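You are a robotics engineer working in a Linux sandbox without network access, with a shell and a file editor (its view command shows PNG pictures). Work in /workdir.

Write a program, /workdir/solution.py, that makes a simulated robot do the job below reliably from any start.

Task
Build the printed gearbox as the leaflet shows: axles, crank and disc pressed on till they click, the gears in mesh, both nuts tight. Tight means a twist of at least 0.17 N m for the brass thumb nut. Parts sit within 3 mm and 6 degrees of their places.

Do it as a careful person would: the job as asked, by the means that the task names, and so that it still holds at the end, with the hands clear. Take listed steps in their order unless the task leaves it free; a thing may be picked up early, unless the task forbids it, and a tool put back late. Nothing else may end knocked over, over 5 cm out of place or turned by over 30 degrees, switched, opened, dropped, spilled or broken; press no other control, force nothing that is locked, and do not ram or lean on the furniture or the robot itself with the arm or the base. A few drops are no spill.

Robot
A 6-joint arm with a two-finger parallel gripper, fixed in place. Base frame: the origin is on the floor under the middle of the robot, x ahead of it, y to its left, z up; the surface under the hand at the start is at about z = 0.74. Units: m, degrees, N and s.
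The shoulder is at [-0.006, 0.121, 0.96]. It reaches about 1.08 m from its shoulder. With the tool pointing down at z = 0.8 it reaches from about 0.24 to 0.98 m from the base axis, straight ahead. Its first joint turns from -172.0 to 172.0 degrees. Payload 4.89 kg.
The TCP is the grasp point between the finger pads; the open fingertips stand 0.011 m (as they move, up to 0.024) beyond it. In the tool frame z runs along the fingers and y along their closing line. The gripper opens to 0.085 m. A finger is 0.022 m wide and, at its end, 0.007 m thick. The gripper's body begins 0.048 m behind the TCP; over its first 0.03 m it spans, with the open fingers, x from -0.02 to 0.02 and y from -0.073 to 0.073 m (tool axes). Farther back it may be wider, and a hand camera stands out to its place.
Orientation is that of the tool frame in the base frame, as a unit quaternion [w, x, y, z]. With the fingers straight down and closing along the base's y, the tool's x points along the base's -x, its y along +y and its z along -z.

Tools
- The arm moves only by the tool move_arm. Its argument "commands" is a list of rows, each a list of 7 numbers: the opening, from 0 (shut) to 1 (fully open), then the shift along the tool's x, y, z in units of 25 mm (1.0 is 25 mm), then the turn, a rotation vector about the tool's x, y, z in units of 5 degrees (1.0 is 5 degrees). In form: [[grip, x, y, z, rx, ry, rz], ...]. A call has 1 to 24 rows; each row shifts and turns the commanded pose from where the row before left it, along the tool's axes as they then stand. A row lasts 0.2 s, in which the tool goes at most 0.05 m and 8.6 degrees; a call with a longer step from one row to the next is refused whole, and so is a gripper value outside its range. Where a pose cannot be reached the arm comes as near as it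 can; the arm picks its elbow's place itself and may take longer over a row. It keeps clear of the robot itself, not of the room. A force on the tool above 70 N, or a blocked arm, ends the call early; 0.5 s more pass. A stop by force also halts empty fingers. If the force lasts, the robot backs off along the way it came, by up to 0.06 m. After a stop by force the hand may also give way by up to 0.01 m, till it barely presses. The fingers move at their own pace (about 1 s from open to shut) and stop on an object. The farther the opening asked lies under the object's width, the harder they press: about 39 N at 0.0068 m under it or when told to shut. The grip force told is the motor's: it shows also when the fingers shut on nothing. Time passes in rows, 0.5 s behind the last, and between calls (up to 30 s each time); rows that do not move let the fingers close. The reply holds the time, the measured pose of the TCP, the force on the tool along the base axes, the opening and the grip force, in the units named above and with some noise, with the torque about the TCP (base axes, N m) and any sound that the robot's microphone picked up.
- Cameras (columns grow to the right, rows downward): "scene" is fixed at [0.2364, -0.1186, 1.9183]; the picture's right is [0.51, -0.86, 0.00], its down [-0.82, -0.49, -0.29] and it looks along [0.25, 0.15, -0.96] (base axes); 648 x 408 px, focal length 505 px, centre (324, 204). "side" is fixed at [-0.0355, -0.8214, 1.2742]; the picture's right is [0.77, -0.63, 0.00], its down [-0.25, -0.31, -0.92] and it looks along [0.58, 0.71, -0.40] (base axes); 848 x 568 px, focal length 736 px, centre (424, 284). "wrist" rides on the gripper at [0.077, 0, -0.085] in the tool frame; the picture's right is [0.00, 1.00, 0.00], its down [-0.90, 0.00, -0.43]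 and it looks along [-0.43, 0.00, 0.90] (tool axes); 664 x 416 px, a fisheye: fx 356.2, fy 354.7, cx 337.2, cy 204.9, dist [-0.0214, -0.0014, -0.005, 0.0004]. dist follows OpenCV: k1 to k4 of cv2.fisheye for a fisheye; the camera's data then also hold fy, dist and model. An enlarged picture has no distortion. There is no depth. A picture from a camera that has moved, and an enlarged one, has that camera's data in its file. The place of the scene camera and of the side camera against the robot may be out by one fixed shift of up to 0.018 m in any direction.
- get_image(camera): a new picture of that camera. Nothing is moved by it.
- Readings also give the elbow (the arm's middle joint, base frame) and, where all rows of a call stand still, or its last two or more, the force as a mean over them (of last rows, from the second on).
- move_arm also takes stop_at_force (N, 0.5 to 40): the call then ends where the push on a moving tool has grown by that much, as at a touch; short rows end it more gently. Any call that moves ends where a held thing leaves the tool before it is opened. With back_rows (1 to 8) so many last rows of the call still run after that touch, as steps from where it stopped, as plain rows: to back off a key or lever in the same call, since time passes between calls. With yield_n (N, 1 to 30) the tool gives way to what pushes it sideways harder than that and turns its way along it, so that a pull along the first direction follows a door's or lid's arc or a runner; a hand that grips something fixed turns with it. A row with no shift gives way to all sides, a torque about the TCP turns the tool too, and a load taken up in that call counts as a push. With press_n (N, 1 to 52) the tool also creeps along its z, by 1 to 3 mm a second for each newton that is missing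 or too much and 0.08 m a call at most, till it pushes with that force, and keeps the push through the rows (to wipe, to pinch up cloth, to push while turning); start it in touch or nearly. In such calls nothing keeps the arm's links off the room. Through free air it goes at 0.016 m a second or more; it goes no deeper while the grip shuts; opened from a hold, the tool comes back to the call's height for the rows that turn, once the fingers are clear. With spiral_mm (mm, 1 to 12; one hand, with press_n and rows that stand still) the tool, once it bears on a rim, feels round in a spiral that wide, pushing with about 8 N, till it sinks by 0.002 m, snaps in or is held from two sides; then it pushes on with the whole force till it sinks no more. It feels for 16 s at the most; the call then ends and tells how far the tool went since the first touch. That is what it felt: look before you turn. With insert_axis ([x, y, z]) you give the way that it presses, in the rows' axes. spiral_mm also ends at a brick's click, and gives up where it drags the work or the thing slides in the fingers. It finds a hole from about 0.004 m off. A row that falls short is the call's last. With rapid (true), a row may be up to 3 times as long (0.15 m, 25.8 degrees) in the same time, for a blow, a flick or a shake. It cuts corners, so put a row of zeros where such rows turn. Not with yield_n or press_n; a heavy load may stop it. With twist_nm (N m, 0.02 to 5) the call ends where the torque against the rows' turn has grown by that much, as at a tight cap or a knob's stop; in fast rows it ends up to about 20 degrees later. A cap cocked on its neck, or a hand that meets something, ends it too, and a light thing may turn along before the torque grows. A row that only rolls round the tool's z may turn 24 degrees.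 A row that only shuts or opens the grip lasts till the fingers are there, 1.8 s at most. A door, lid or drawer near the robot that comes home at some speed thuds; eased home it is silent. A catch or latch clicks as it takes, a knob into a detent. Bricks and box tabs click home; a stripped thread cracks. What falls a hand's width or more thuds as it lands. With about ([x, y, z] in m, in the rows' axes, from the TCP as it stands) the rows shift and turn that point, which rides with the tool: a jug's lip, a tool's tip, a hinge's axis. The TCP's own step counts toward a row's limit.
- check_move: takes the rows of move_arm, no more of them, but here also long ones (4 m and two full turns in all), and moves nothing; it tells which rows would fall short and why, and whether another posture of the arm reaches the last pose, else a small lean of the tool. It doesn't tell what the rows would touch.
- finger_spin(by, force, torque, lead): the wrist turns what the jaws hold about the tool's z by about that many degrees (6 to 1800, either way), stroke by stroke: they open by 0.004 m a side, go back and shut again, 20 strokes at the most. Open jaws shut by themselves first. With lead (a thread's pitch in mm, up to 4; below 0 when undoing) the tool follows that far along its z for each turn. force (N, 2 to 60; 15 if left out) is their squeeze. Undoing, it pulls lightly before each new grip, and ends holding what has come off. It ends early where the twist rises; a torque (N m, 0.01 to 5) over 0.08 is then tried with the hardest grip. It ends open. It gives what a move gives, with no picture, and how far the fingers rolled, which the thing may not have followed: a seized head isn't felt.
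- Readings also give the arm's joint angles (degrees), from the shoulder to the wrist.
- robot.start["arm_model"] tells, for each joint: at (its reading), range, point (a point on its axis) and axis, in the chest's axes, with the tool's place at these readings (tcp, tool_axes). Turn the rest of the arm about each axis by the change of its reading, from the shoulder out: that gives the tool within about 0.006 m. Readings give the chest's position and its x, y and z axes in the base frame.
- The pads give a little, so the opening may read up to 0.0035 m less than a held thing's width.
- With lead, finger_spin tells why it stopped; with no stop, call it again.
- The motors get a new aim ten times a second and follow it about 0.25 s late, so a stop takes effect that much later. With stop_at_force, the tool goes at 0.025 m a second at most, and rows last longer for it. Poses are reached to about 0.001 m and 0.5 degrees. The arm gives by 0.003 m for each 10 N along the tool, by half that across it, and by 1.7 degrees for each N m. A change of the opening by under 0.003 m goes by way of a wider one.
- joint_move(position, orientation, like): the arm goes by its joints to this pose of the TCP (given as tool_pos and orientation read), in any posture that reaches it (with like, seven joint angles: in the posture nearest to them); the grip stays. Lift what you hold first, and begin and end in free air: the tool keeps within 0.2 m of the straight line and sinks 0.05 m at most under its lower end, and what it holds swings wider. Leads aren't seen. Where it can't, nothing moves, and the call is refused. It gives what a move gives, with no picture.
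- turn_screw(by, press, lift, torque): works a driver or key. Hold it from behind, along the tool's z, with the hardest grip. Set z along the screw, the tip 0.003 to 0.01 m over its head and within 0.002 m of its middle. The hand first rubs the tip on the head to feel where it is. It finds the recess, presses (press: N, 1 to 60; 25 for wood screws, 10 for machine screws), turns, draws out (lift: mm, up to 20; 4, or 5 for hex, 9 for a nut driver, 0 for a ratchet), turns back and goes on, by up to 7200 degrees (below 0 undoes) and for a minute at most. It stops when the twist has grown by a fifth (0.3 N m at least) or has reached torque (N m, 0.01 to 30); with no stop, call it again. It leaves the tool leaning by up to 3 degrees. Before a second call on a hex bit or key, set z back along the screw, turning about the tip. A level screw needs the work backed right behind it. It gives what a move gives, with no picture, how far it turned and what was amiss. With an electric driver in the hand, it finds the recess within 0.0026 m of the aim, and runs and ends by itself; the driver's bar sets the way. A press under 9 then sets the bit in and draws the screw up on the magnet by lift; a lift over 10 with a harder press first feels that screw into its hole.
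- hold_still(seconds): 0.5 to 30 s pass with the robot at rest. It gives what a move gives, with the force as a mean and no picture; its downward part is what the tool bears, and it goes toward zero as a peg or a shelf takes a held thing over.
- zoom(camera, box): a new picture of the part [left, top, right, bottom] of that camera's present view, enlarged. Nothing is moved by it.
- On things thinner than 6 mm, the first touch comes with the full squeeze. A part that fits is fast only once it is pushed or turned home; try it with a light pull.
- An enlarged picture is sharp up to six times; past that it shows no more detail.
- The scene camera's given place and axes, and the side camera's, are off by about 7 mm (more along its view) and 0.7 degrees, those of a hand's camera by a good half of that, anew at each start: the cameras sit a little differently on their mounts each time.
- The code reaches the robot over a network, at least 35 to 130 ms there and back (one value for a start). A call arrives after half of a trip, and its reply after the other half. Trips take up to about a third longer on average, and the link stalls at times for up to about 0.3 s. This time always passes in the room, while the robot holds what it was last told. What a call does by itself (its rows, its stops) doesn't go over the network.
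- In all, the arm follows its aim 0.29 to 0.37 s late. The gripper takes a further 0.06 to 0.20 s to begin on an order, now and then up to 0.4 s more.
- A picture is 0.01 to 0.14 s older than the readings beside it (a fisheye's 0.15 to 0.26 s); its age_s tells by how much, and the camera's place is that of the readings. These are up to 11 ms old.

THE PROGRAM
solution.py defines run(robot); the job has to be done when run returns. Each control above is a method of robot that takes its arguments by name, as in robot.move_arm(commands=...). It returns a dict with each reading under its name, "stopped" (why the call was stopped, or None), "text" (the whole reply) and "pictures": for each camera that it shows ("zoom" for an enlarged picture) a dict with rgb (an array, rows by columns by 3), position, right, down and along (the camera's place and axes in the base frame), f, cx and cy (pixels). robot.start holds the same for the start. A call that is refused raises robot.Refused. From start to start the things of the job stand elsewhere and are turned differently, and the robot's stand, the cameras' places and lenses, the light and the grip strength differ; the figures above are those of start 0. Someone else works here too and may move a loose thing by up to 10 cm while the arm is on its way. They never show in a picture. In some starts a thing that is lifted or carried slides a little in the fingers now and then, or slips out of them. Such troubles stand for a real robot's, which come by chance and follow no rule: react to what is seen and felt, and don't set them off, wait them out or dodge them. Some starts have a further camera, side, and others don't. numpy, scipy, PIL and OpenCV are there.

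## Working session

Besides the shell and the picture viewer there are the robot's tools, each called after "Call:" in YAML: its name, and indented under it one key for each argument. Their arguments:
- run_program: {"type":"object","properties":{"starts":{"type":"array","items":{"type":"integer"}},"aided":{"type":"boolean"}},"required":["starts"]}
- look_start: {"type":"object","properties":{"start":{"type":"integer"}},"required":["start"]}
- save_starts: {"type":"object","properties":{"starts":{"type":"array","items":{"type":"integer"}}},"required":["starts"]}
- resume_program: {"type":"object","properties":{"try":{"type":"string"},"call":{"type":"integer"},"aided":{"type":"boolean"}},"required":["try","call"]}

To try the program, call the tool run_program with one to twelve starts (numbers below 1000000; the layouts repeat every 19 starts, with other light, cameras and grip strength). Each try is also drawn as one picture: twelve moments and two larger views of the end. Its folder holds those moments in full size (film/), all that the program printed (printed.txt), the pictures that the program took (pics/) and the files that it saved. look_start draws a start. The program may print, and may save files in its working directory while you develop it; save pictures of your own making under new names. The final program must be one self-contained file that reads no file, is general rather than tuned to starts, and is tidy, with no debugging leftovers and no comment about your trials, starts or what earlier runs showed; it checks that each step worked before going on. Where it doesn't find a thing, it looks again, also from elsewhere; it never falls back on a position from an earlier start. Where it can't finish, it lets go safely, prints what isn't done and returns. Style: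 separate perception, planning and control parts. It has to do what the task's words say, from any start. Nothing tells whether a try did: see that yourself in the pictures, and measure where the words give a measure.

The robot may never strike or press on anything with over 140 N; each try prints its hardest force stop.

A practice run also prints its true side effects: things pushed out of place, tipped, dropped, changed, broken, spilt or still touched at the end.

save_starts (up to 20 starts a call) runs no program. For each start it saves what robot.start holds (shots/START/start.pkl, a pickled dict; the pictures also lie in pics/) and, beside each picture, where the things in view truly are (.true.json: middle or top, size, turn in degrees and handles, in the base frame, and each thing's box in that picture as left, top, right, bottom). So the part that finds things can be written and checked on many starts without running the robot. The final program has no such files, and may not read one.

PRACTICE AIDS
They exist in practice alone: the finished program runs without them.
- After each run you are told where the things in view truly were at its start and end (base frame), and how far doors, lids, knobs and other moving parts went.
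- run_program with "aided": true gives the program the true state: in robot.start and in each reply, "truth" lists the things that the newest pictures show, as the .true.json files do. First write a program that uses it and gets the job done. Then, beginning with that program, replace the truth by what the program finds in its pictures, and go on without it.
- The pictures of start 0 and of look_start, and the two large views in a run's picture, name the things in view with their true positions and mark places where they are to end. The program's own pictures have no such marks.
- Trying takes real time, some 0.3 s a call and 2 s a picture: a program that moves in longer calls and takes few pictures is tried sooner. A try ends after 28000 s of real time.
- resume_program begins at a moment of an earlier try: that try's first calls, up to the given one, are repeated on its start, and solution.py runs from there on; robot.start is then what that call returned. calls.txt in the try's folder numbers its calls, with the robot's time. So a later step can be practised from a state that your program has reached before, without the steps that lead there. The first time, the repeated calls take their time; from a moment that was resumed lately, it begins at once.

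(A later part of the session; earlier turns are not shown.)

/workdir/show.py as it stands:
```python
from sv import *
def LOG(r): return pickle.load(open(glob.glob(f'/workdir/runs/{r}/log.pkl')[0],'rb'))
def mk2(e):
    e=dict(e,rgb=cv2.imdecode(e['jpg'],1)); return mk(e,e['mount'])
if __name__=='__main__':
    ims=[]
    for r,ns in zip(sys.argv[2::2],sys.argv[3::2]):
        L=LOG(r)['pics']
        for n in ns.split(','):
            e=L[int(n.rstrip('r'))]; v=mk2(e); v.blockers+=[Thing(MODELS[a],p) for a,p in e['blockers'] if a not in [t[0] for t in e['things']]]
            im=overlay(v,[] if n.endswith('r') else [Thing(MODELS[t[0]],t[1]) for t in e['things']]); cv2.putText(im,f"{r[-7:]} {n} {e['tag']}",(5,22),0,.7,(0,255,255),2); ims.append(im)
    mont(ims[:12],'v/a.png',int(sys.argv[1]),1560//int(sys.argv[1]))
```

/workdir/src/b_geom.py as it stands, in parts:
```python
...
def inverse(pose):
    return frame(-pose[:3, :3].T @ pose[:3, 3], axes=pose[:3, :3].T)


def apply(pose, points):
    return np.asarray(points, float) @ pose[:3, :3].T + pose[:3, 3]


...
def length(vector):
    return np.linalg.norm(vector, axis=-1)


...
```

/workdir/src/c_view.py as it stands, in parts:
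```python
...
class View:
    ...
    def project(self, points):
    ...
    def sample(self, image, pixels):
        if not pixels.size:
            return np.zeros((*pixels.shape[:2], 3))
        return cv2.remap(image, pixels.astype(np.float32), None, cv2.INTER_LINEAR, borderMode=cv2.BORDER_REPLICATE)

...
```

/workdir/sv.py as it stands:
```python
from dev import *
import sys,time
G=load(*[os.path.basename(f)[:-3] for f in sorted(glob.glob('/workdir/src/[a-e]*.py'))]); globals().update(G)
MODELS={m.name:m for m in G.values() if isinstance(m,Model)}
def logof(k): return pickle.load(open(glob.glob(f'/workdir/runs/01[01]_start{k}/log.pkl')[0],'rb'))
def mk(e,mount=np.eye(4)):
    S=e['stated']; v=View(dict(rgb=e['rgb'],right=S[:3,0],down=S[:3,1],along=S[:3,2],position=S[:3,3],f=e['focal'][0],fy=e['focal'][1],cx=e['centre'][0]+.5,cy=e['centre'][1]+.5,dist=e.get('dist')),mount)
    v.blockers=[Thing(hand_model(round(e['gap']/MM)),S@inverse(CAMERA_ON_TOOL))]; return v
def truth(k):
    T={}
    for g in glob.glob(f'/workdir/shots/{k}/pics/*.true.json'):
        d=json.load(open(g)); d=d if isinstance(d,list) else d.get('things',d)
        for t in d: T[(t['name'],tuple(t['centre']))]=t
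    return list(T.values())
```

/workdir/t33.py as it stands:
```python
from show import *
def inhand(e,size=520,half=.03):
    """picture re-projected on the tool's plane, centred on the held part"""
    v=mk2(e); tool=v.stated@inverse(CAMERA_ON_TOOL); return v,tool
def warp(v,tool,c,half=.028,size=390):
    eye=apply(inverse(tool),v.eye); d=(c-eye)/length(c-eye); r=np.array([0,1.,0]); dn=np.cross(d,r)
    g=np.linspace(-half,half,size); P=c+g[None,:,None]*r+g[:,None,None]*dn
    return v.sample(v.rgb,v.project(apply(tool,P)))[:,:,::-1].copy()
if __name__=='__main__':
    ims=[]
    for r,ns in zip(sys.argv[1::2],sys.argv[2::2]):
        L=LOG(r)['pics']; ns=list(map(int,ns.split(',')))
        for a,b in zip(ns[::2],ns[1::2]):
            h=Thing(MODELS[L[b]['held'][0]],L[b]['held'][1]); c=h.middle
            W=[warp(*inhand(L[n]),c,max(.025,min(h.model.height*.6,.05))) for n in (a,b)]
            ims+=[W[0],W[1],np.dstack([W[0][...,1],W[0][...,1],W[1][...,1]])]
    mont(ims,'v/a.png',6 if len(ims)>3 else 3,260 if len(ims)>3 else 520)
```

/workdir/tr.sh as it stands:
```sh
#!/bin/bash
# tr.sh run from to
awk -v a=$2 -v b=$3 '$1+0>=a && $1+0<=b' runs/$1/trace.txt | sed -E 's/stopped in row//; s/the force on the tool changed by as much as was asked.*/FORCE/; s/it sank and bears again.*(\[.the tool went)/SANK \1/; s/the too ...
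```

```bash
cd /workdir; ./tr.sh 014_start1 137 256 230
```

```text
 137.9 set_fingers<rise [530.4 181.9 876.8] F [-0.6, -0.3, 1.0] Mz -0.01 gap 0.085 0.1 
 137.9 pic 25 on_pin<inspect
 137.9 base True base [583.7 169. 738.9] yaw -14.1 tilt 0.0 m 0.77
 137.9 on pin axle [-0. 0. 0.6] yaw 0.0 m 0.65
 137.9 ===== 1 the axle at x = -19 mm
 141.3 travel<close_up [773.8 433.6 884.8] F [0.1, -0.9, -0.1] Mz 0.01 gap 0.085 0.0 
 141.3 pic 26 close_up<examine
 141.3 fit axle [765.2 424.7 744.9] yaw 0.0 tilt 0.0 m 0.79
 141.3 pic 27 examine<choose
 141.3 grip 0s pitch 0 yaw 15 held [ 0. 0. 69.] w 0.008 o 0.022 direct True
 144.1 set_fingers<grasp [773.8 433.6 884.9] F [-0.5, 0.5, 0.6] Mz -0.01 gap 0.0216 0.0 
 146.5 travel<grasp [764.3 424.9 847.1] F [0.1, -0.3, -0.3] Mz 0.02 gap 0.0216 0.0 
 146.5 pic 28 grasp<fetch
 146.5 refit axle [766. 424.5 744.9] yaw 0.0 tilt 0.0 m 0.83 moved [ 0.8 -0.2 0. ]
 149.0 grasp<fetch [765.3 421.5 813.5] F [-0.1, 0.1, -0.6] Mz 0.01 gap 0.0216 0.1 
 150.6 set_fingers<grasp [765.2 421.9 813.4] F [-0.2, 1.1, 0.0] Mz -0.01 gap 0.008 21.3 
 150.6 pic 29 grasp<fetch
 150.6 refit axle [767. 423.1 744.9] yaw 0.0 tilt 0.0 m 0.88 moved [0.6 0.3 0. ]
 152.6 lift<fetch [765.6 421.3 843.4] held@[116.7 290.3 14. ] F [-1.1, -0.5, -0.5] Mz 0.01 gap 0.008 21.9 
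 156.8 travel<line_up [560.1 173.3 908.6] held@[-21.7 -1.4 79.2] F [0.4, -0.4, 0.2] Mz -0.03 gap 0.008 22.0 
 156.8 pic 30 sight<line_up
 156.8 in hand axle moved [ 0.4 -0.1 0. ] tilt 0.0 m 0.86 (was 0.88)
 156.8 base True base [583.6 169. 738.9] yaw -14.1 tilt 0.0 m 0.82
 159.1 sink<line_up [564.5 174. 840.7] held@[-17.9 0.2 11.3] F [-0.2, -0.5, -0.5] Mz 0.02 gap 0.008 21.9 
 159.1 pic 31 sight<line_up
 159.1 in hand axle moved [-0.1 0. 0. ] tilt 0.0 m 0.75 (was 0.86)
 159.1 base True base [583.6 168.8 738.9] yaw -14.1 tilt 0.0 m 0.82
 160.7 sink<line_up [563.3 174.6 836.2] held@[-19.2 0.8 6.8] F [-0.5, -0.3, 0.2] Mz 0.02 gap 0.008 21.1 
 162.0 sink<line_up [562.4 173.4 834.2] held@[-19.7 -0.6 4.8] F [0.4, 0.7, 0.0] Mz 0.0 gap 0.008 21.1 
 163.4 sink<line_up [562.8 174.3 837.1] held@[-19.6 0.4 7.7] F [0.5, 1.0, -0.7] Mz 0.01 gap 0.008 22.1 
 164.7 sink<line_up [562.7 174.3 834. ] held@[-19.7 0.3 4.6] F [-0.1, 0.2, -0.5] Mz -0.02 gap 0.008 21.9 
 167.5 lower [563.5 173.8 815.3] held@[-18.6 0.1 -14.1] F [-0.4, -0.2, 0.6] Mz 0.04 gap 0.008 22.0 ['heard: snap'] 11: FORCE
 169.1 fasten [563.5 173.8 815.3] held@[-18.8 0.1 -14.1] F [-3.0, -0.3, 10.5] Mz 0.0 gap 0.008 22.1 
 170.2 ease<fasten [563.5 173.8 815.3] held@[-18.8 0.1 -14.1] F [-0.1, -0.7, -0.6] Mz 0.04 gap 0.008 22.0 
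 171.8 set_fingers<let_go [563.4 173.8 814.5] F [-0.3, 0.2, 0.2] Mz 0.01 gap 0.0173 0.1 
 173.7 rise<let_go [563.4 175.1 875.6] F [0.3, 0.1, 0.7] Mz -0.01 gap 0.0173 0.0 
 175.9 set_fingers<rise [563.4 175.1 875.5] F [0.0, -0.5, 0.2] Mz 0.01 gap 0.0851 0.1 
 175.9 pic 32 on_pin<inspect
 175.9 base True base [583.6 169.1 738.9] yaw -14.2 tilt 0.0 m 0.77
 175.9 on pin axle [ 0. -0.1 1.2] yaw 0.0 m 0.65
 175.9 ===== 2 the axle at x = 19 mm
 179.5 travel<close_up [775.7 489.2 887.1] F [0.0, 0.2, -0.4] Mz 0.0 gap 0.0851 0.1 
 179.5 pic 33 close_up<examine
 179.5 fit axle [765.4 483. 744.9] yaw 0.0 tilt 0.0 m 0.81
 179.5 pic 34 examine<choose
 179.5 grip 0s pitch 0 yaw 30 held [ 0. 0. 69.] w 0.008 o 0.022 direct True
 182.1 set_fingers<grasp [775.7 489.1 887.2] F [-0.3, 0.4, -0.3] Mz 0.03 gap 0.0216 0.0 
 184.1 travel<grasp [765.8 484.6 846.4] F [0.8, 0.0, -0.4] Mz 0.0 gap 0.0223 0.1 
 184.1 pic 35 grasp<fetch
 184.1 refit axle [765.6 482.8 744.9] yaw 0.0 tilt 0.0 m 0.89 moved [ 0.2 -0.2 0. ]
 186.7 grasp<fetch [765.3 482.4 810.9] F [-0.5, 0.2, -0.3] Mz 0.01 gap 0.0223 0.0 
 188.2 set_fingers<grasp [765.3 482.3 810.9] F [0.3, -0.5, -0.7] Mz -0.02 gap 0.0077 22.1 
 188.2 pic 36 grasp<fetch
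 188.2 refit axle [766.1 484. 744.9] yaw 0.0 tilt 0.0 m 0.82 moved [0.7 0.9 0. ]
 190.1 lift<fetch [763.5 482.7 841. ] held@[ 98.4 349.5 14.1] F [-1.4, -0.4, -0.3] Mz 0.0 gap 0.0077 22.6 
 194.5 travel<line_up [597.3 165.1 905.4] held@[16. -0.4 78.5] F [-0.3, 0.7, -1.3] Mz 0.01 gap 0.0077 22.1 
 194.5 pic 37 sight<line_up
 194.5 in hand axle SLID moved [-2.8 -0.3 -1.9] tilt 0.0 m 0.60 (was 0.82)
 194.5 base True base [583.5 168.9 738.9] yaw -14.3 tilt 0.0 m 0.72
 197.0 sink<line_up [596.9 164. 841. ] held@[18.8 -1.6 16. ] F [-0.1, 0.6, -0.8] Mz 0.0 gap 0.0077 21.3 
 197.0 pic 38 sight<line_up
 197.0 in hand axle SLID moved [-2.1 -0.1 -1.5] tilt 0.0 m 0.59 (was 0.60)
 197.0 base True base [583.3 169. 738.9] yaw -14.2 tilt 0.0 m 0.81
 199.1 sink<line_up [595.6 165.7 836.8] held@[19.3 -0.5 13.3] F [-0.9, -0.3, -1.0] Mz -0.02 gap 0.0077 22.2 
 200.4 sink<line_up [597.3 165.1 833.4] held@[20.9 -0. 9.9] F [0.3, -0.2, -0.2] Mz -0.01 gap 0.0077 22.0 
 201.8 sink<line_up [597.4 165.7 837.2] held@[20.8 0.4 13.7] F [-0.2, 0.1, -0.7] Mz 0.0 gap 0.0077 21.8 
 203.1 sink<line_up [596.3 166.6 833.1] held@[19.5 1.1 9.6] F [0.1, 0.2, 0.2] Mz 0.02 gap 0.0077 21.6 
 204.5 sink<line_up [596.4 166.5 836.9] held@[19.9 0.5 13.4] F [-0.5, -0.7, 0.2] Mz -0.01 gap 0.0077 21.5 
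 205.8 sink<line_up [596.5 165.4 832.9] held@[20.3 -0.5 9.4] F [-0.4, -0.4, -1.2] Mz -0.01 gap 0.0077 21.5 
 207.2 lower [596.5 165.5 832.7] held@[20.2 -0.4 9.2] F [0.7, -0.2, 0.0] Mz -0.01 gap 0.0077 21.6 4: FORCE
 224.5 lower [597.2 163.1 830.9] held@[21.7 -2.4 7.4] F [2.4, 0.3, 5.7] Mz 0.02 gap 0.0077 21.4 [': [0.0007, -0.0029, -0.0018]'] 
 225.8 lower [596.1 163.2 830.3] held@[20.6 -2.4 6.8] F [0.8, 0.6, 1.5] Mz 0.01 gap 0.0077 22.0 4: FORCE
 243.2 lower [596.3 159.6 828.5] held@[21.4 -5.9 5. ] F [1.8, 1.6, 6.5] Mz 0.02 gap 0.0077 21.7 [': [0.0005, -0.0033, -0.0015]'] 
 244.5 lower [596.3 159.3 828.6] held@[21.6 -6.1 5.1] F [0.3, -0.9, 1.6] Mz 0.01 gap 0.0077 21.5 4: FORCE
 244.5 !! the axle at x = 19 mm: it stuck 19 mm above its place
 246.5 rise<withdraw [595.2 159.7 902.7] held@[19.9 -6.2 79.1] F [-0.4, 0.8, -0.6] Mz -0.01 gap 0.0077 21.4 
 248.9 travel<line_up [596. 161. 903.8] held@[20.3 -4.7 80.2] F [0.3, -0.4, -1.7] Mz 0.0 gap 0.0077 22.3 
 248.9 pic 39 sight<line_up
 248.9 in hand axle moved [-0.3 0.3 -0. ] tilt 0.0 m 0.61 (was 0.59)
 248.9 base True base [583.5 169.2 738.9] yaw -14.1 tilt 0.0 m 0.69
 251.7 travel<line_up [596.4 161. 903. ] held@[21.6 -4.4 79.5] F [-0.1, 0.3, -0.1] Mz 0.0 gap 0.0077 21.2 
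 251.7 pic 40 sight<line_up
 251.7 in hand axle moved [-0.6 0.1 0. ] tilt 0.0 m 0.60 (was 0.61)
 251.7 base True base [583.6 169.2 738.9] yaw -14.2 tilt 0.0 m 0.77
 254.4 travel<line_up [594.8 162.9 903.6] held@[19.9 -2.8 80.1] F [0.3, -0.1, -0.1] Mz 0.02 gap 0.0077 21.7 
 254.4 pic 41 sight<line_up
 254.4 in hand axle SLID moved [-1.6 -0. -1.2] tilt 0.0 m 0.58 (was 0.60)
 254.4 base True base [583.3 169.1 738.9] yaw -14.1 tilt 0.0 m 0.72
 254.4 !! the axle at x = 19 mm: it could not be lined up
```

```bash
cd /workdir; python show.py 4 014_start1 36r,36,37r,37,38r,38,39r,39,41r,41,31r,31
```

```text
(no output)
```

View /workdir/v/a.png

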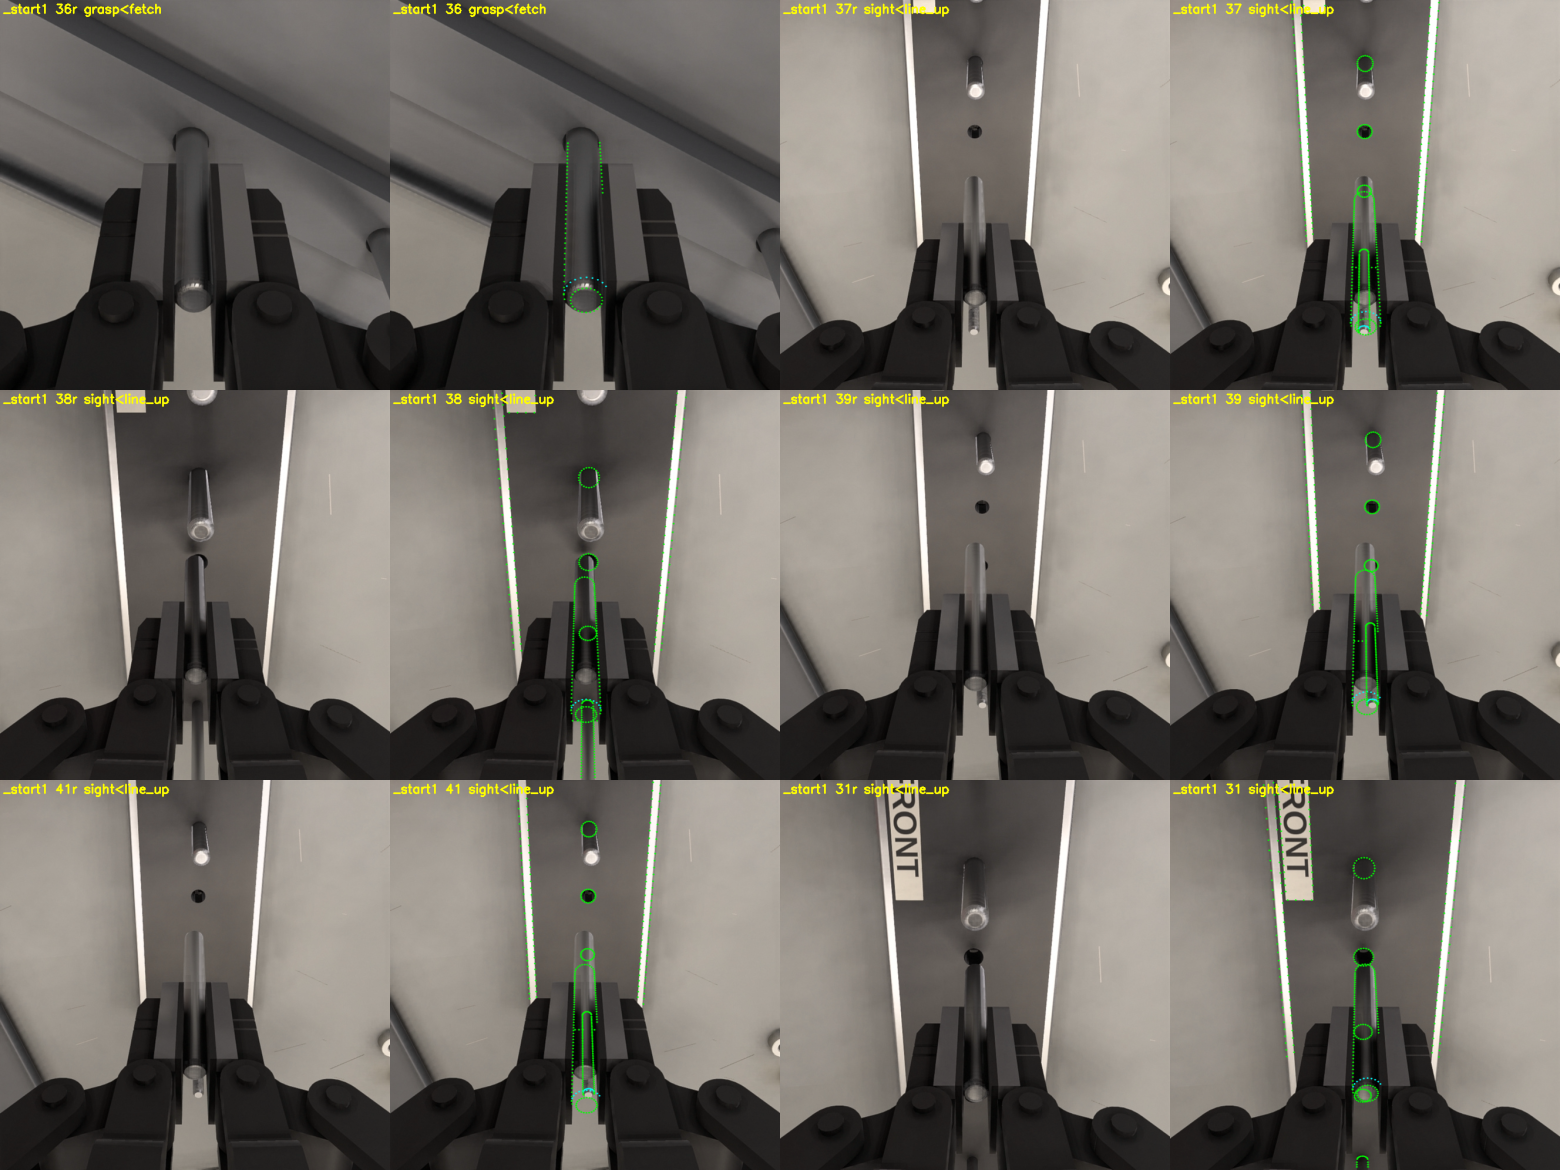

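```bash
cd /workdir; for k in 2 3 7 8 9; do echo == $k; grep "in hand\|!!\|=====\|refit\| grip " runs/014_start$k/trace.txt | sed -E 's/ +/ /g' | cut -c1-120 | awk '/!!/{n++} n<2' | tail -16; done
```

```text
== 2
 182.1 grip 0s pitch 0 yaw 15 held [ 0. 0. 69.] w 0.008 o 0.022 direct True
 187.1 refit axle [763. 375.5 744.4] yaw 0.0 tilt 0.0 m 0.87 moved [1.3 0.3 0. ]
 191.2 refit axle [762.4 376.1 744.4] yaw 0.0 tilt 0.0 m 0.56 moved [-0.6 0.3 0. ]
 197.6 in hand axle moved [ 0.1 -0.5 0. ] tilt 0.0 m 0.60 (was 0.56)
 199.8 in hand axle moved [-0.3 -0.4 0. ] tilt 0.0 m 0.70 (was 0.60)
 216.8 ===== 3 the axle at x = 58 mm
 221.1 grip 0s pitch 0 yaw 15 held [ 0. 0. 69.] w 0.008 o 0.022 direct True
 226.3 refit axle [764.2 435.5 744.4] yaw 0.0 tilt 0.0 m 0.86 moved [0.7 0.3 0. ]
 230.4 refit axle [764.9 433.7 744.4] yaw 0.0 tilt 0.0 m 0.68 moved [ 0.3 -0.7 0. ]
 237.0 in hand axle SLID moved [-3.7 0.1 -2.3] tilt 0.0 m 0.54 (was 0.68)
 240.1 in hand axle moved [-0. -0. 0.] tilt 0.0 m 0.55 (was 0.54)
 242.4 in hand axle moved [ 0.3 0.1 -0. ] tilt 0.0 m 0.53 (was 0.55)
 284.7 !! the axle at x = 58 mm: it stuck 13 mm above its place
 289.3 in hand axle SLID moved [-2.1 -0.3 -1.4] tilt 0.0 m 0.58 (was 0.53)
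 292.5 in hand axle moved [ 0.3 -0. 0. ] tilt 0.0 m 0.61 (was 0.58)
 294.8 in hand axle moved [-0.2 0. -0. ] tilt 0.0 m 0.58 (was 0.61)
== 3
 67.2 ===== 0 the axle at x = -58 mm
 102.4 grip 0s pitch 0 yaw 15 held [ 0. 0. 69.] w 0.008 o 0.022 direct True
 107.1 refit axle [691.6 224.8 744.9] yaw 0.0 tilt 0.0 m 0.84 moved [-0.2 0. 0. ]
 111.2 refit axle [691.8 224.1 744.9] yaw 0.0 tilt 0.0 m 0.83 moved [-0. 0. 0.]
 118.4 in hand axle moved [0.1 0. 0. ] tilt 0.0 m 0.85 (was 0.83)
 120.6 in hand axle moved [-0.1 -0. 0. ] tilt 0.0 m 0.82 (was 0.85)
 137.3 !! the axle at x = -58 mm: it sits 12 mm too high
 141.0 grip 1s pitch 0 yaw 0 held [ 0. 0. 69.] w 0.008 o 0.022 direct True
 147.8 refit axle [609.9 71.7 758.5] yaw -89.7 tilt 0.0 m 0.60 moved [-2. -0.1 0. ]
 152.0 refit axle [612.2 71.6 758.5] yaw -89.7 tilt 0.0 m 0.59 moved [2.2 0.1 0. ]
== 7
 72.4 ===== 0 the axle at x = -58 mm
 107.6 grip 0s pitch 0 yaw 15 held [ 0. 0. 69.] w 0.008 o 0.022 direct True
 112.8 refit axle [665.9 314.4 745. ] yaw 0.0 tilt 0.0 m 0.83 moved [-0.1 0.1 0. ]
 117.2 refit axle [667.1 314.2 745. ] yaw 0.0 tilt 0.0 m 0.83 moved [ 1.1 -0.1 0. ]
 123.7 in hand axle SLID moved [-3.1 0.1 -2. ] tilt 0.0 m 0.59 (was 0.83)
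 126.8 in hand axle moved [-0.5 -0. 0. ] tilt 0.0 m 0.60 (was 0.59)
 129.6 in hand axle moved [-0.2 -0. 0. ] tilt 0.0 m 0.61 (was 0.60)
 131.8 in hand axle SLID moved [-2.9 0.1 -2. ] tilt 0.0 m 0.61 (was 0.61)
 179.7 !! the axle at x = -58 mm: it stuck 16 mm above its place
 184.2 in hand axle SLID moved [ 2.1 -0. 1.5] tilt 0.0 m 0.59 (was 0.61)
 187.2 in hand axle moved [-0. 0. -0.] tilt 0.0 m 0.59 (was 0.59)
 189.2 in hand axle moved [-0.5 0.1 0. ] tilt 0.0 m 0.70 (was 0.59)
== 8
 68.2 ===== 0 the axle at x = -58 mm
 103.5 grip 0s pitch 0 yaw 0 held [ 0. 0. 69.] w 0.008 o 0.022 direct True
 108.0 refit axle [815.7 165.4 745.1] yaw 0.0 tilt 0.0 m 0.78 moved [-0.3 0.1 0. ]
 112.2 refit axle [816.5 163.6 745.1] yaw 0.0 tilt 0.0 m 0.50 moved [ 0.8 -1.2 0. ]
 117.8 in hand axle SLID moved [-3.2 -0.2 -2.1] tilt 0.2 m 0.38 (was 0.50)
 120.2 in hand axle moved [-0.1 0. 0. ] tilt 0.0 m 0.37 (was 0.38)
 164.2 !! the axle at x = -58 mm: it stuck 14 mm above its place
 168.7 in hand axle SLID moved [-3.3 -0. -2.4] tilt 0.0 m 0.53 (was 0.37)
 171.6 in hand axle moved [ 0.5 -0. -0. ] tilt 0.0 m 0.60 (was 0.53)
 174.2 in hand axle moved [0.4 0.1 0. ] tilt 0.0 m 0.62 (was 0.60)
== 9
 234.9 grip 0s pitch 0 yaw 15 held [ 0. 0. 69.] w 0.008 o 0.022 direct True
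 239.8 refit axle [665.1 325.1 744.7] yaw 0.0 tilt 0.0 m 0.85 moved [0.5 0.1 0. ]
 244.0 refit axle [665.3 325.7 744.7] yaw 0.0 tilt 0.0 m 0.53 moved [0.2 0.5 0. ]
 250.3 in hand axle moved [ 0. -0.6 0. ] tilt 0.0 m 0.79 (was 0.53)
 252.4 in hand axle moved [-0.1 -0.1 -0. ] tilt 0.0 m 0.87 (was 0.79)
 266.8 ===== 2 the axle at x = 19 mm
 270.9 grip 0s pitch 0 yaw 15 held [ 0. 0. 69.] w 0.008 o 0.022 direct True
 275.9 refit axle [665.2 385.3 744.7] yaw 0.0 tilt 0.0 m 0.85 moved [0.5 0.5 0. ]
 280.0 refit axle [665.3 384.9 744.7] yaw 0.0 tilt 0.0 m 0.75 moved [ 0.1 -0.4 0. ]
 286.1 in hand axle moved [-0.1 0.2 0. ] tilt 0.0 m 0.80 (was 0.75)
 288.3 in hand axle moved [ 0. -0. -0.] tilt 0.0 m 0.83 (was 0.80)
 304.8 ===== 3 the axle at x = 58 mm
 308.8 grip 0s pitch 0 yaw 30 held [ 0. 0. 69.] w 0.008 o 0.022 direct True
 313.6 refit axle [664.8 444.6 744.7] yaw 0.0 tilt 0.0 m 0.80 moved [ 0.2 -0.1 0. ]
 317.8 refit axle [665.4 444.4 744.7] yaw 0.0 tilt 0.0 m 0.76 moved [ 0.8 -0.5 0. ]
 324.1 in hand axle moved [-0.1 0.6 0. ] tilt 0.0 m 0.67 (was 0.76)
```

```bash
cd /workdir; for k in 4 6; do echo == $k; grep "in hand\|!!" runs/014_start$k/trace.txt | sed -E 's/ +/ /g' | cut -c1-120 ; done
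```

```text
== 4
 117.4 in hand axle moved [-0. -0.5 0. ] tilt 0.0 m 0.67 (was 0.74)
 119.6 in hand axle moved [-0.1 0. 0. ] tilt 0.0 m 0.61 (was 0.67)
 151.7 in hand axle moved [-0. -0.4 0. ] tilt 0.0 m 0.70 (was 0.81)
 153.9 in hand axle moved [0. 0. 0.] tilt 0.0 m 0.76 (was 0.70)
 189.4 in hand axle moved [-0.1 -0.5 0. ] tilt 0.0 m 0.65 (was 0.72)
 191.6 in hand axle moved [-0. 0.2 0. ] tilt 0.0 m 0.86 (was 0.65)
 228.4 in hand axle SLID moved [-0. -0.7 -0. ] tilt 0.2 m 0.69 (was 0.75)
 231.0 in hand axle moved [-0.1 -0. -0. ] tilt 0.0 m 0.73 (was 0.69)
 267.2 in hand short spacer moved [-0.1 -0. 0. ] tilt 0.0 m 0.74 (was 0.86)
 295.8 !! the medium spacer at x = 19 mm: the medium spacer is no longer there
 341.9 in hand medium spacer moved [-0.2 0.2 0. ] tilt 0.0 m 0.69 (was 0.86)
 376.7 in hand long spacer moved [ 0.1 0. -0. ] tilt 0.0 m 0.66 (was 0.79)
 416.3 in hand pinion moved [ 0. -0. 0.] tilt 0.2 m 0.87 (was 0.87)
 457.8 in hand blue gear moved [-0.1 -0. -0. ] tilt 0.0 m 0.66 (was 0.74)
 494.7 in hand green gear moved [-0.1 0. -0. ] tilt 0.0 m 0.65 (was 0.74)
 532.7 in hand output gear moved [-0. 0.1 0. ] tilt 0.0 m 0.83 (was 0.94)
 566.9 in hand pillar moved [0. 0. 0.] tilt 0.2 m 0.81 (was 0.82)
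 602.0 in hand pillar moved [-0. 0. -0.] tilt 0.0 m 0.76 (was 0.76)
 664.0 in hand medium spacer moved [-0.3 -0.2 0. ] tilt 0.0 m 0.80 (was 0.84)
 691.1 in hand medium spacer moved [-0.1 -0.2 0. ] tilt 0.0 m 0.73 (was 0.83)
 728.4 in hand short spacer moved [-0.2 0.1 -0. ] tilt 0.0 m 0.70 (was 0.82)
 768.5 in hand bridge bar moved [ 0. 0. -0.] tilt 0.0 m 0.82 (was 0.85)
 806.7 in hand thumb nut moved [-0.1 0.1 0. ] tilt 0.0 m 0.61 (was 0.79)
 1256.5 in hand thumb nut moved [ 0. -0.1 0. ] tilt 0.0 m 0.68 (was 0.80)
 1738.7 !! the thumb nut at x = 104 mm: it did not come tight
 2229.2 !! the thumb nut at x = 104 mm: it did not come tight
 2318.6 in hand crank moved [ 0.1 0. -0. ] tilt 0.0 m 0.82 (was 0.87)
 2353.3 in hand disc moved [-0. -0. 0.] tilt 0.4 m 0.47 (was 0.53)
 2371.6 !! The gearbox is built.
== 6
 117.5 in hand axle moved [ 0.4 -0.5 0. ] tilt 0.0 m 0.66 (was 0.78)
 119.7 in hand axle moved [-0.1 -0.1 0. ] tilt 0.0 m 0.64 (was 0.66)
 155.1 in hand axle moved [-0.1 -0.4 0. ] tilt 0.0 m 0.71 (was 0.79)
 157.2 in hand axle moved [0.2 0. 0. ] tilt 0.0 m 0.67 (was 0.71)
 195.7 in hand axle moved [ 0.1 -0.5 -0. ] tilt 0.0 m 0.63 (was 0.76)
 197.8 in hand axle moved [0. 0.1 0. ] tilt 0.0 m 0.72 (was 0.63)
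 237.0 in hand axle moved [ 0.4 -0.2 -0. ] tilt 0.0 m 0.64 (was 0.81)
 239.2 in hand axle moved [ 0. 0.1 -0. ] tilt 0.0 m 0.74 (was 0.64)
 274.9 in hand short spacer moved [-0.1 0.2 0. ] tilt 0.2 m 0.61 (was 0.77)
 313.4 in hand medium spacer moved [ 0. -0. 0.] tilt 0.0 m 0.75 (was 0.83)
 352.2 in hand long spacer moved [ 0. 0.1 -0. ] tilt 0.0 m 0.81 (was 0.84)
 415.5 in hand pinion moved [-0.1 0.1 -0. ] tilt 0.0 m 0.86 (was 0.89)
 442.4 in hand pinion moved [-0.1 -0.1 0. ] tilt 0.0 m 0.86 (was 0.91)
 484.4 in hand blue gear moved [-0.1 0.1 0. ] tilt 0.0 m 0.67 (was 0.74)
 524.7 in hand green gear moved [-0.1 -0. 0. ] tilt 0.0 m 0.68 (was 0.76)
 554.4 !! the output gear at x = 58 mm: the output gear is no longer there
 597.2 in hand output gear moved [-0.1 0. 0. ] tilt 0.0 m 0.85 (was 0.94)
 635.9 in hand pillar moved [-0. -0.1 0. ] tilt 0.0 m 0.80 (was 0.84)
 678.7 in hand pillar moved [-0.1 -0. 0. ] tilt 0.0 m 0.79 (was 0.84)
 721.9 in hand medium spacer moved [-0.1 0. 0. ] tilt 0.0 m 0.73 (was 0.83)
 759.3 in hand short spacer moved [-0.1 -0. -0. ] tilt 0.4 m 0.68 (was 0.81)
 797.8 in hand bridge bar moved [-0. 0. 0.] tilt 0.0 m 0.94 (was 0.96)
 828.3 in hand thumb nut moved [-0.1 -0.1 0. ] tilt 0.2 m 0.64 (was 0.74)
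 1028.0 in hand thumb nut moved [-0.1 0.1 0. ] tilt 0.0 m 0.62 (was 0.65)
 1234.7 in hand crank moved [-0.1 -0.2 0. ] tilt 0.0 m 0.78 (was 0.73)
 1266.1 in hand crank moved [ 0.1 0.1 -0. ] tilt 0.0 m 0.80 (was 0.90)
 1304.2 in hand disc moved [-0.3 0.1 0. ] tilt 0.0 m 0.75 (was 0.78)
 1320.8 !! The gearbox is built.
```

```bash
cd /workdir; ./tr.sh 014_start3 102 240 230; echo; ./tr.sh 014_start9 305 345 230
```

```text
 102.4 travel<close_up [698.4 227.2 884.7] F [0.6, -0.4, 0.0] Mz -0.04 gap 0.0852 0.1 
 102.4 pic 18 close_up<examine
 102.4 fit axle [691.9 224.7 744.9] yaw 0.0 tilt 0.0 m 0.83
 102.4 pic 19 examine<choose
 102.4 grip 0s pitch 0 yaw 15 held [ 0. 0. 69.] w 0.008 o 0.022 direct True
 105.1 set_fingers<grasp [698.4 227.2 884.8] F [-0.3, 0.3, -0.1] Mz 0.04 gap 0.0216 0.0 
 107.1 travel<grasp [691.7 224.4 847.8] F [-0.5, -0.4, 0.6] Mz 0.04 gap 0.0216 0.1 
 107.1 pic 20 grasp<fetch
 107.1 refit axle [691.6 224.8 744.9] yaw 0.0 tilt 0.0 m 0.84 moved [-0.2 0. 0. ]
 109.5 grasp<fetch [692.8 224. 814.8] F [0.4, 0.3, -1.2] Mz 0.01 gap 0.0216 0.0 
 111.2 set_fingers<grasp [692.8 224. 814.9] F [-0.3, 0.1, 0.2] Mz -0.01 gap 0.0074 41.9 
 111.2 pic 21 grasp<fetch
 111.2 refit axle [691.8 224.1 744.9] yaw 0.0 tilt 0.0 m 0.83 moved [-0. 0. 0.]
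 113.2 lift<fetch [692.8 223.9 844.9] held@[-209.9 80.2 13.8] F [0.5, -0.3, 0.0] Mz -0.04 gap 0.0074 41.5 
 118.4 travel<line_up [612. 71.5 910.5] held@[-59. -0.1 79.4] F [0.1, -1.2, -0.3] Mz -0.01 gap 0.0074 42.3 
 118.4 pic 22 sight<line_up
 118.4 in hand axle moved [0.1 0. 0. ] tilt 0.0 m 0.85 (was 0.83)
 118.4 base True base [612.4 13.2 738.9] yaw -89.8 tilt 0.0 m 0.81
 120.6 sink<line_up [612.2 70.6 842.5] held@[-58.4 0.1 11.4] F [0.1, 0.6, -0.1] Mz -0.01 gap 0.0074 41.9 
 120.6 pic 23 sight<line_up
 120.6 in hand axle moved [-0.1 -0. 0. ] tilt 0.0 m 0.82 (was 0.85)
 120.6 base True base [612.3 13.1 738.9] yaw -89.9 tilt 0.0 m 0.80
 122.2 sink<line_up [612.4 70.5 838.6] held@[-58.9 0. 7.5] F [0.9, 0.2, 0.1] Mz -0.03 gap 0.0074 41.4 
 123.5 sink<line_up [612.3 70.5 834.4] held@[-58.9 -0.1 3.3] F [1.1, -0.6, 0.2] Mz 0.01 gap 0.0074 42.0 
 124.8 sink<line_up [611.4 70.2 838.2] held@[-58. -0.8 7.1] F [-0.3, -0.2, -0.8] Mz 0.03 gap 0.0074 42.3 
 126.1 sink<line_up [612.1 70.5 835.1] held@[-58.3 -0.1 4. ] F [-0.2, -0.5, 0.1] Mz 0.01 gap 0.0074 42.0 
 128.8 lower [612.1 70. 817.3] held@[-57.8 -0.1 -13.8] F [-0.9, -1.0, -0.5] Mz 0.02 gap 0.0074 41.9 ['heard: snap'] 10: FORCE
 130.3 fasten [612.3 69.9 817.2] held@[-57.7 0.1 -13.9] F [-3.5, -0.5, 20.5] Mz 0.0 gap 0.0074 41.7 
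 131.4 ease<fasten [612.2 70. 817.2] held@[-57.8 0. -13.9] F [-1.2, 0.7, 4.9] Mz 0.0 gap 0.0074 41.6 
 133.1 set_fingers<let_go [612.1 70. 817.2] F [0.0, 0.4, -0.6] Mz 0.01 gap 0.0181 0.0 
 135.0 rise<let_go [610.9 69.6 875.2] F [0.4, 1.0, -0.4] Mz -0.01 gap 0.0181 0.0 
 137.3 set_fingers<rise [610.9 69.6 875.2] F [0.0, -0.8, -0.5] Mz -0.02 gap 0.0851 0.1 
 137.3 pic 24 on_pin<inspect
 137.3 base True base [612.1 13.6 738.9] yaw -89.7 tilt 0.0 m 0.88
 137.3 on pin axle [ 0. 0.1 11.6] yaw 0.0 m 0.65
 137.3 !! the axle at x = -58 mm: it sits 12 mm too high
 138.8 set_fingers<withdraw [610.9 69.6 875.2] F [-0.6, 0.2, -0.5] Mz 0.01 gap 0.0851 0.2 
 139.9 rise<withdraw [610.9 69.6 875.2] F [-0.1, 0.2, 0.3] Mz 0.01 gap 0.0851 0.1 
 141.0 set_fingers<rise [610.9 69.6 875.2] F [0.0, 0.4, -0.2] Mz 0.02 gap 0.0851 0.1 
 141.0 pic 25 on_pin<bring
 141.0 base True base [612.1 13.6 738.9] yaw -89.7 tilt 0.0 m 0.87
 141.0 on pin axle [ 0. 0.1 11.6] yaw 0.0 m 0.68
 141.0 grip 1s pitch 0 yaw 0 held [ 0. 0. 69.] w 0.008 o 0.022 direct True
 143.6 set_fingers<grasp [610.9 69.6 875.2] F [0.0, 0.3, 0.1] Mz 0.0 gap 0.0217 0.1 
 147.8 travel<grasp [611.2 70.8 858.9] F [0.7, -0.4, -0.6] Mz 0.02 gap 0.0217 0.0 
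 147.8 pic 26 grasp<bring
 147.8 refit axle [609.9 71.7 758.5] yaw -89.7 tilt 0.0 m 0.60 moved [-2. -0.1 0. ]
 150.3 grasp<bring [609.1 71.1 825.6] F [-0.3, 0.4, -0.2] Mz -0.05 gap 0.0217 0.0 
 152.0 set_fingers<grasp [609.1 71.2 825.6] F [0.3, 0.8, -0.5] Mz 0.02 gap 0.0075 41.9 
 152.0 pic 27 grasp<bring
 152.0 refit axle [612.2 71.6 758.5] yaw -89.7 tilt 0.0 m 0.59 moved [2.2 0.1 0. ]
 153.4 lower [609.2 71.2 825.6] held@[-57.6 0.6 -2.5] F [-0.6, 0.8, 0.6] Mz 0.01 gap 0.0075 41.6 3: FORCE
 160.2 lower [608.4 70.5 825.8] held@[-57.4 0. -2.3] F [-0.9, 0.0, 0.8] Mz -0.02 gap 0.0075 42.2 [': [-0.001, -0.0011, 0.0]'] 2: it sank and bears again, or is held from two sides; the commanded pose is now the measured one
 161.4 lower [608.4 70.5 825.8] held@[-57.5 0.3 -2.3] F [0.0, 0.5, 0.1] Mz 0.02 gap 0.0075 42.0 3: FORCE
 167.8 lower [607.3 69.8 825.7] held@[-57. -0.3 -2.4] F [-1.1, 0.5, 0.2] Mz -0.05 gap 0.0075 41.7 [': [-0.0011, -0.0006, 0.0]'] 2: it sank and bears again, or is held from two sides; the commanded pose is now the measured one
 169.0 lower [607.3 69.8 825.6] held@[-57.1 0. -2.4] F [-0.6, 0.4, 0.1] Mz -0.04 gap 0.0075 41.7 3: FORCE
 169.0 !! the axle at x = -58 mm: it stuck 12 mm above its place
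 171.1 rise<withdraw [607.3 69.1 908.7] held@[-56.5 -0.1 80.7] F [0.9, 0.4, -0.4] Mz 0.03 gap 0.0075 42.0 ['heard: pop'] 
 175.9 travel<line_up [611.5 74.6 908.7] held@[-58.4 0.2 80.6] F [-0.9, 0.0, -0.1] Mz -0.02 gap 0.0075 41.9 
 175.9 pic 28 sight<line_up
 175.9 in hand axle moved [-0.4 -0.5 0. ] tilt 0.1 m 0.65 (was 0.59)
 175.9 base True base [610.5 12.3 738.9] yaw -89.1 tilt 0.0 m 0.75
 178.2 sink<line_up [611.1 74.3 840. ] held@[-59. 1.5 11.8] F [0.2, 0.6, -0.2] Mz -0.01 gap 0.0075 41.8 
 178.2 pic 29 sight<line_up
 178.2 in hand axle SLID moved [-3.1 -0.2 -2.1] tilt 0.0 m 0.64 (was 0.65)
 178.2 base True base [610.7 12.1 738.9] yaw -89.2 tilt 0.0 m 0.70
 179.9 sink<line_up [611.3 76.5 839.4] held@[-57.8 0.6 13.4] F [0.2, -1.1, 2.0] Mz -0.02 gap 0.0075 41.7 
 181.2 sink<line_up [611.1 76.4 839.3] held@[-57.7 0.6 13.3] F [-0.4, 0.4, 12.3] Mz 0.01 gap 0.0075 41.8 
 182.6 sink<line_up [610.9 76.2 839.4] held@[-57.5 0.4 13.4] F [1.3, -0.3, 2.3] Mz 0.01 gap 0.0075 41.8 
 183.9 sink<line_up [611. 76.3 839.3] held@[-57.6 0.5 13.3] F [-0.6, 0.1, 11.4] Mz 0.01 gap 0.0075 41.9 
 185.2 sink<line_up [611.3 76.3 839.4] held@[-57.6 0.6 13.4] F [-0.6, 0.1, 5.1] Mz 0.0 gap 0.0075 41.7 
 186.5 sink<line_up [611.5 76.7 839.3] held@[-57.8 0.8 13.3] F [-1.3, -1.5, 11.4] Mz 0.0 gap 0.0075 42.5 
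 187.9 lower [610.8 76.4 838.5] held@[-57.7 0.1 12.5] F [0.6, 0.8, 0.9] Mz -0.02 gap 0.0075 42.1 4: FORCE
 205.2 lower [610.9 73.9 837.1] held@[-55.4 0.7 11.1] F [3.0, 1.3, 7.6] Mz 0.01 gap 0.0075 41.9 [': [0.0004, -0.0027, -0.0015]'] 
 206.4 lower [611.3 74. 837.1] held@[-55.2 0.7 11.1] F [0.5, -0.2, 0.9] Mz -0.01 gap 0.0075 41.4 3: FORCE
 223.7 lower [612.7 72.9 835.5] held@[-54.5 1.4 9.5] F [-3.3, 1.1, 6.9] Mz 0.01 gap 0.0075 42.0 [': [0.0019, -0.0013, -0.0014]'] 
 225.1 lower [612.7 72.1 835.2] held@[-53.2 1.8 9.2] F [-0.2, -0.6, 1.1] Mz -0.02 gap 0.0075 41.6 4: FORCE
 225.1 !! the axle at x = -58 mm: it stuck 23 mm above its place
 227.0 rise<withdraw [612.7 72. 906.6] held@[-53.1 1.8 80.6] F [0.3, -0.4, -0.3] Mz -0.03 gap 0.0075 41.3 
 229.4 travel<line_up [612.7 73.5 906.6] held@[-54.8 2.5 80.6] F [-0.4, 0.1, 0.0] Mz 0.0 gap 0.0075 42.0 
 229.4 pic 30 sight<line_up
 229.4 in hand axle SLID moved [-2.2 0. -1.6] tilt 0.0 m 0.67 (was 0.64)
 229.4 base True base [610.8 12.5 738.9] yaw -89.1 tilt 0.0 m 0.73
 232.4 travel<line_up [612.4 77.6 905.4] held@[-56.2 1.9 81. ] F [-0.1, 0.3, 0.4] Mz 0.03 gap 0.0075 41.6 
 232.4 pic 31 sight<line_up
 232.4 in hand axle SLID moved [-3.6 0.1 -2.7] tilt 0.0 m 0.68 (was 0.67)
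 232.4 base True base [610.5 12.5 738.9] yaw -89.2 tilt 0.0 m 0.69
 235.2 travel<line_up [610.7 81.5 902.3] held@[-56.5 0.6 80.6] F [0.3, 1.4, 0.5] Mz -0.01 gap 0.0075 41.8 
 235.2 pic 32 sight<line_up
 235.2 in hand axle SLID moved [-2.8 0.1 -2.2] tilt 0.0 m 0.67 (was 0.68)
 235.2 base True base [610.6 12.3 738.9] yaw -89.4 tilt 0.0 m 0.69
 235.2 !! the axle at x = -58 mm: it could not be lined up
 236.8 rise<withdraw [610.7 81.5 902.4] held@[-53.9 0.3 82.9] F [-0.1, 0.0, 0.4] Mz 0.0 gap 0.0075 41.3 
 239.2 travel<line_up [610.6 84.8 899.9] held@[-57.3 0.4 80.4] F [0.8, -1.0, -0.3] Mz -0.04 gap 0.0075 41.8 
 239.2 pic 33 sight<line_up
 239.2 in hand axle moved [0.4 0. 0. ] tilt 0.0 m 0.67 (was 0.67)
 239.2 base True base [610.7 12.5 738.9] yaw -89.1 tilt 0.0 m 0.70

 308.8 travel<close_up [670.2 447.9 882.6] F [0.0, -0.4, 0.3] Mz 0.01 gap 0.0852 0.1 
 308.8 pic 44 close_up<examine
 308.8 fit axle [664.5 444.8 744.7] yaw 0.0 tilt 0.0 m 0.67
 308.8 pic 45 examine<choose
 308.8 grip 0s pitch 0 yaw 30 held [ 0. 0. 69.] w 0.008 o 0.022 direct True
 311.6 set_fingers<grasp [670.2 447.8 882.7] F [0.5, 0.4, -0.1] Mz -0.02 gap 0.0218 0.0 
 313.6 travel<grasp [665.9 443.7 845.6] F [-0.1, -0.8, -0.4] Mz 0.01 gap 0.0218 0.0 
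 313.6 pic 46 grasp<fetch
 313.6 refit axle [664.8 444.6 744.7] yaw 0.0 tilt 0.0 m 0.80 moved [ 0.2 -0.1 0. ]
 316.1 grasp<fetch [664.6 445. 812.4] F [-0.5, 0.6, 0.0] Mz 0.0 gap 0.0218 0.0 
 317.8 set_fingers<grasp [664.6 445. 812.3] F [-1.2, 0.0, 0.7] Mz 0.02 gap 0.0077 40.7 
 317.8 pic 47 grasp<fetch
 317.8 refit axle [665.4 444.4 744.7] yaw 0.0 tilt 0.0 m 0.76 moved [ 0.8 -0.5 0. ]
 319.5 lift<fetch [665.1 445.4 841.9] held@[424.6 37.6 13.7] F [0.1, -0.3, -0.4] Mz -0.01 gap 0.0077 40.9 
 324.1 travel<line_up [527. 102.9 908.3] held@[57.7 0.9 80.1] F [-0.7, 0.1, -1.2] Mz 0.02 gap 0.0077 40.8 
 324.1 pic 48 sight<line_up
 324.1 in hand axle moved [-0.1 0.6 0. ] tilt 0.0 m 0.67 (was 0.76)
 324.1 base True base [501.9 51.6 738.7] yaw 62.3 tilt 0.0 m 0.91
 326.4 sink<line_up [529.2 102.9 842.2] held@[58.9 -0.6 14. ] F [0.2, 0.8, 1.7] Mz 0.02 gap 0.0 30.6 
 326.4 !! the axle at x = 58 mm: the axle slipped out of the fingers
 327.4 rise<withdraw [528.7 102.9 848.1] F [0.6, -0.5, 0.4] Mz -0.02 gap 0.0 33.2 3: the held thing left the tool; the commanded pose is now the measured one
 329.7 set_fingers<rise [528.8 102.9 847.8] F [-0.4, -0.3, 0.0] Mz 0.02 gap 0.0847 0.1 
 332.9 travel<scan [521.2 101.6 995.6] F [-0.1, 0.5, -0.3] Mz -0.03 gap 0.0847 0.0 
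 332.9 pic 49 scan<scan_around
 336.3 travel<scan [528.4 94.7 995.9] F [0.4, -0.2, 0.5] Mz 0.0 gap 0.0847 0.0 
 336.3 pic 50 scan<scan_around
 341.5 travel<scan [525. 111.1 995.5] F [0.4, 0.4, 0.4] Mz -0.01 gap 0.0847 0.1 
 341.5 pic 51 scan<scan_around
 341.5 parts 29s bridge bar [ 677. -235.] 0.98; output gear [ 540. -239.] 0.70; disc [ 508. -362.] 0.95; pinion [ 744. -266.] 0.77; crank [372. -82.] 0.82; blue gear [ 305. -234.] 0.62; green gear [706. 27.] 0.66; long spacer [449
```

```bash
cd /workdir; cat > t40.py <<'E'
from t33 import *
ims=[]
for r in sys.argv[1:]:
    L=LOG(r)['pics']; k=0
    for e in L:
        if e['tag'].startswith('grasp') and e['step']<4 and e['gap']<.012 or e['tag'].startswith('sight') and e['step']<4:
            v,tool=inhand(e); c=np.array([0,0,.02]); 
            eye=apply(inverse(tool),v.eye); d=(c-eye)/length(c-eye); rr=np.array([0,1.,0]); dn=np.cross(d,rr)
            gx=np.linspace(-.009,.009,96); gy=np.linspace(-.032,.032,340); P=c+gx[None,:,None]*rr+gy[:,None,None]*dn
            im=v.sample(v.rgb,v.project(apply(tool,P)))[:,:,::-1].copy(); cv2.putText(im,f"{r[-1]} {e['n']}{e['tag'][0]}",(2,14),0,.5,(0,255,255),1); ims.append(im); k+=1
            if k==16: break
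    ims+=[np.zeros_like(ims[0])]*(-len(ims)%16)
cv2.imwrite('v/a.png',np.vstack([np.hstack(ims[i:i+16]) for i in range(0,len(ims),16)]))
E
python t40.py 014_start1 014_start3 014_start7 014_start8
```

```text
(no output)
```

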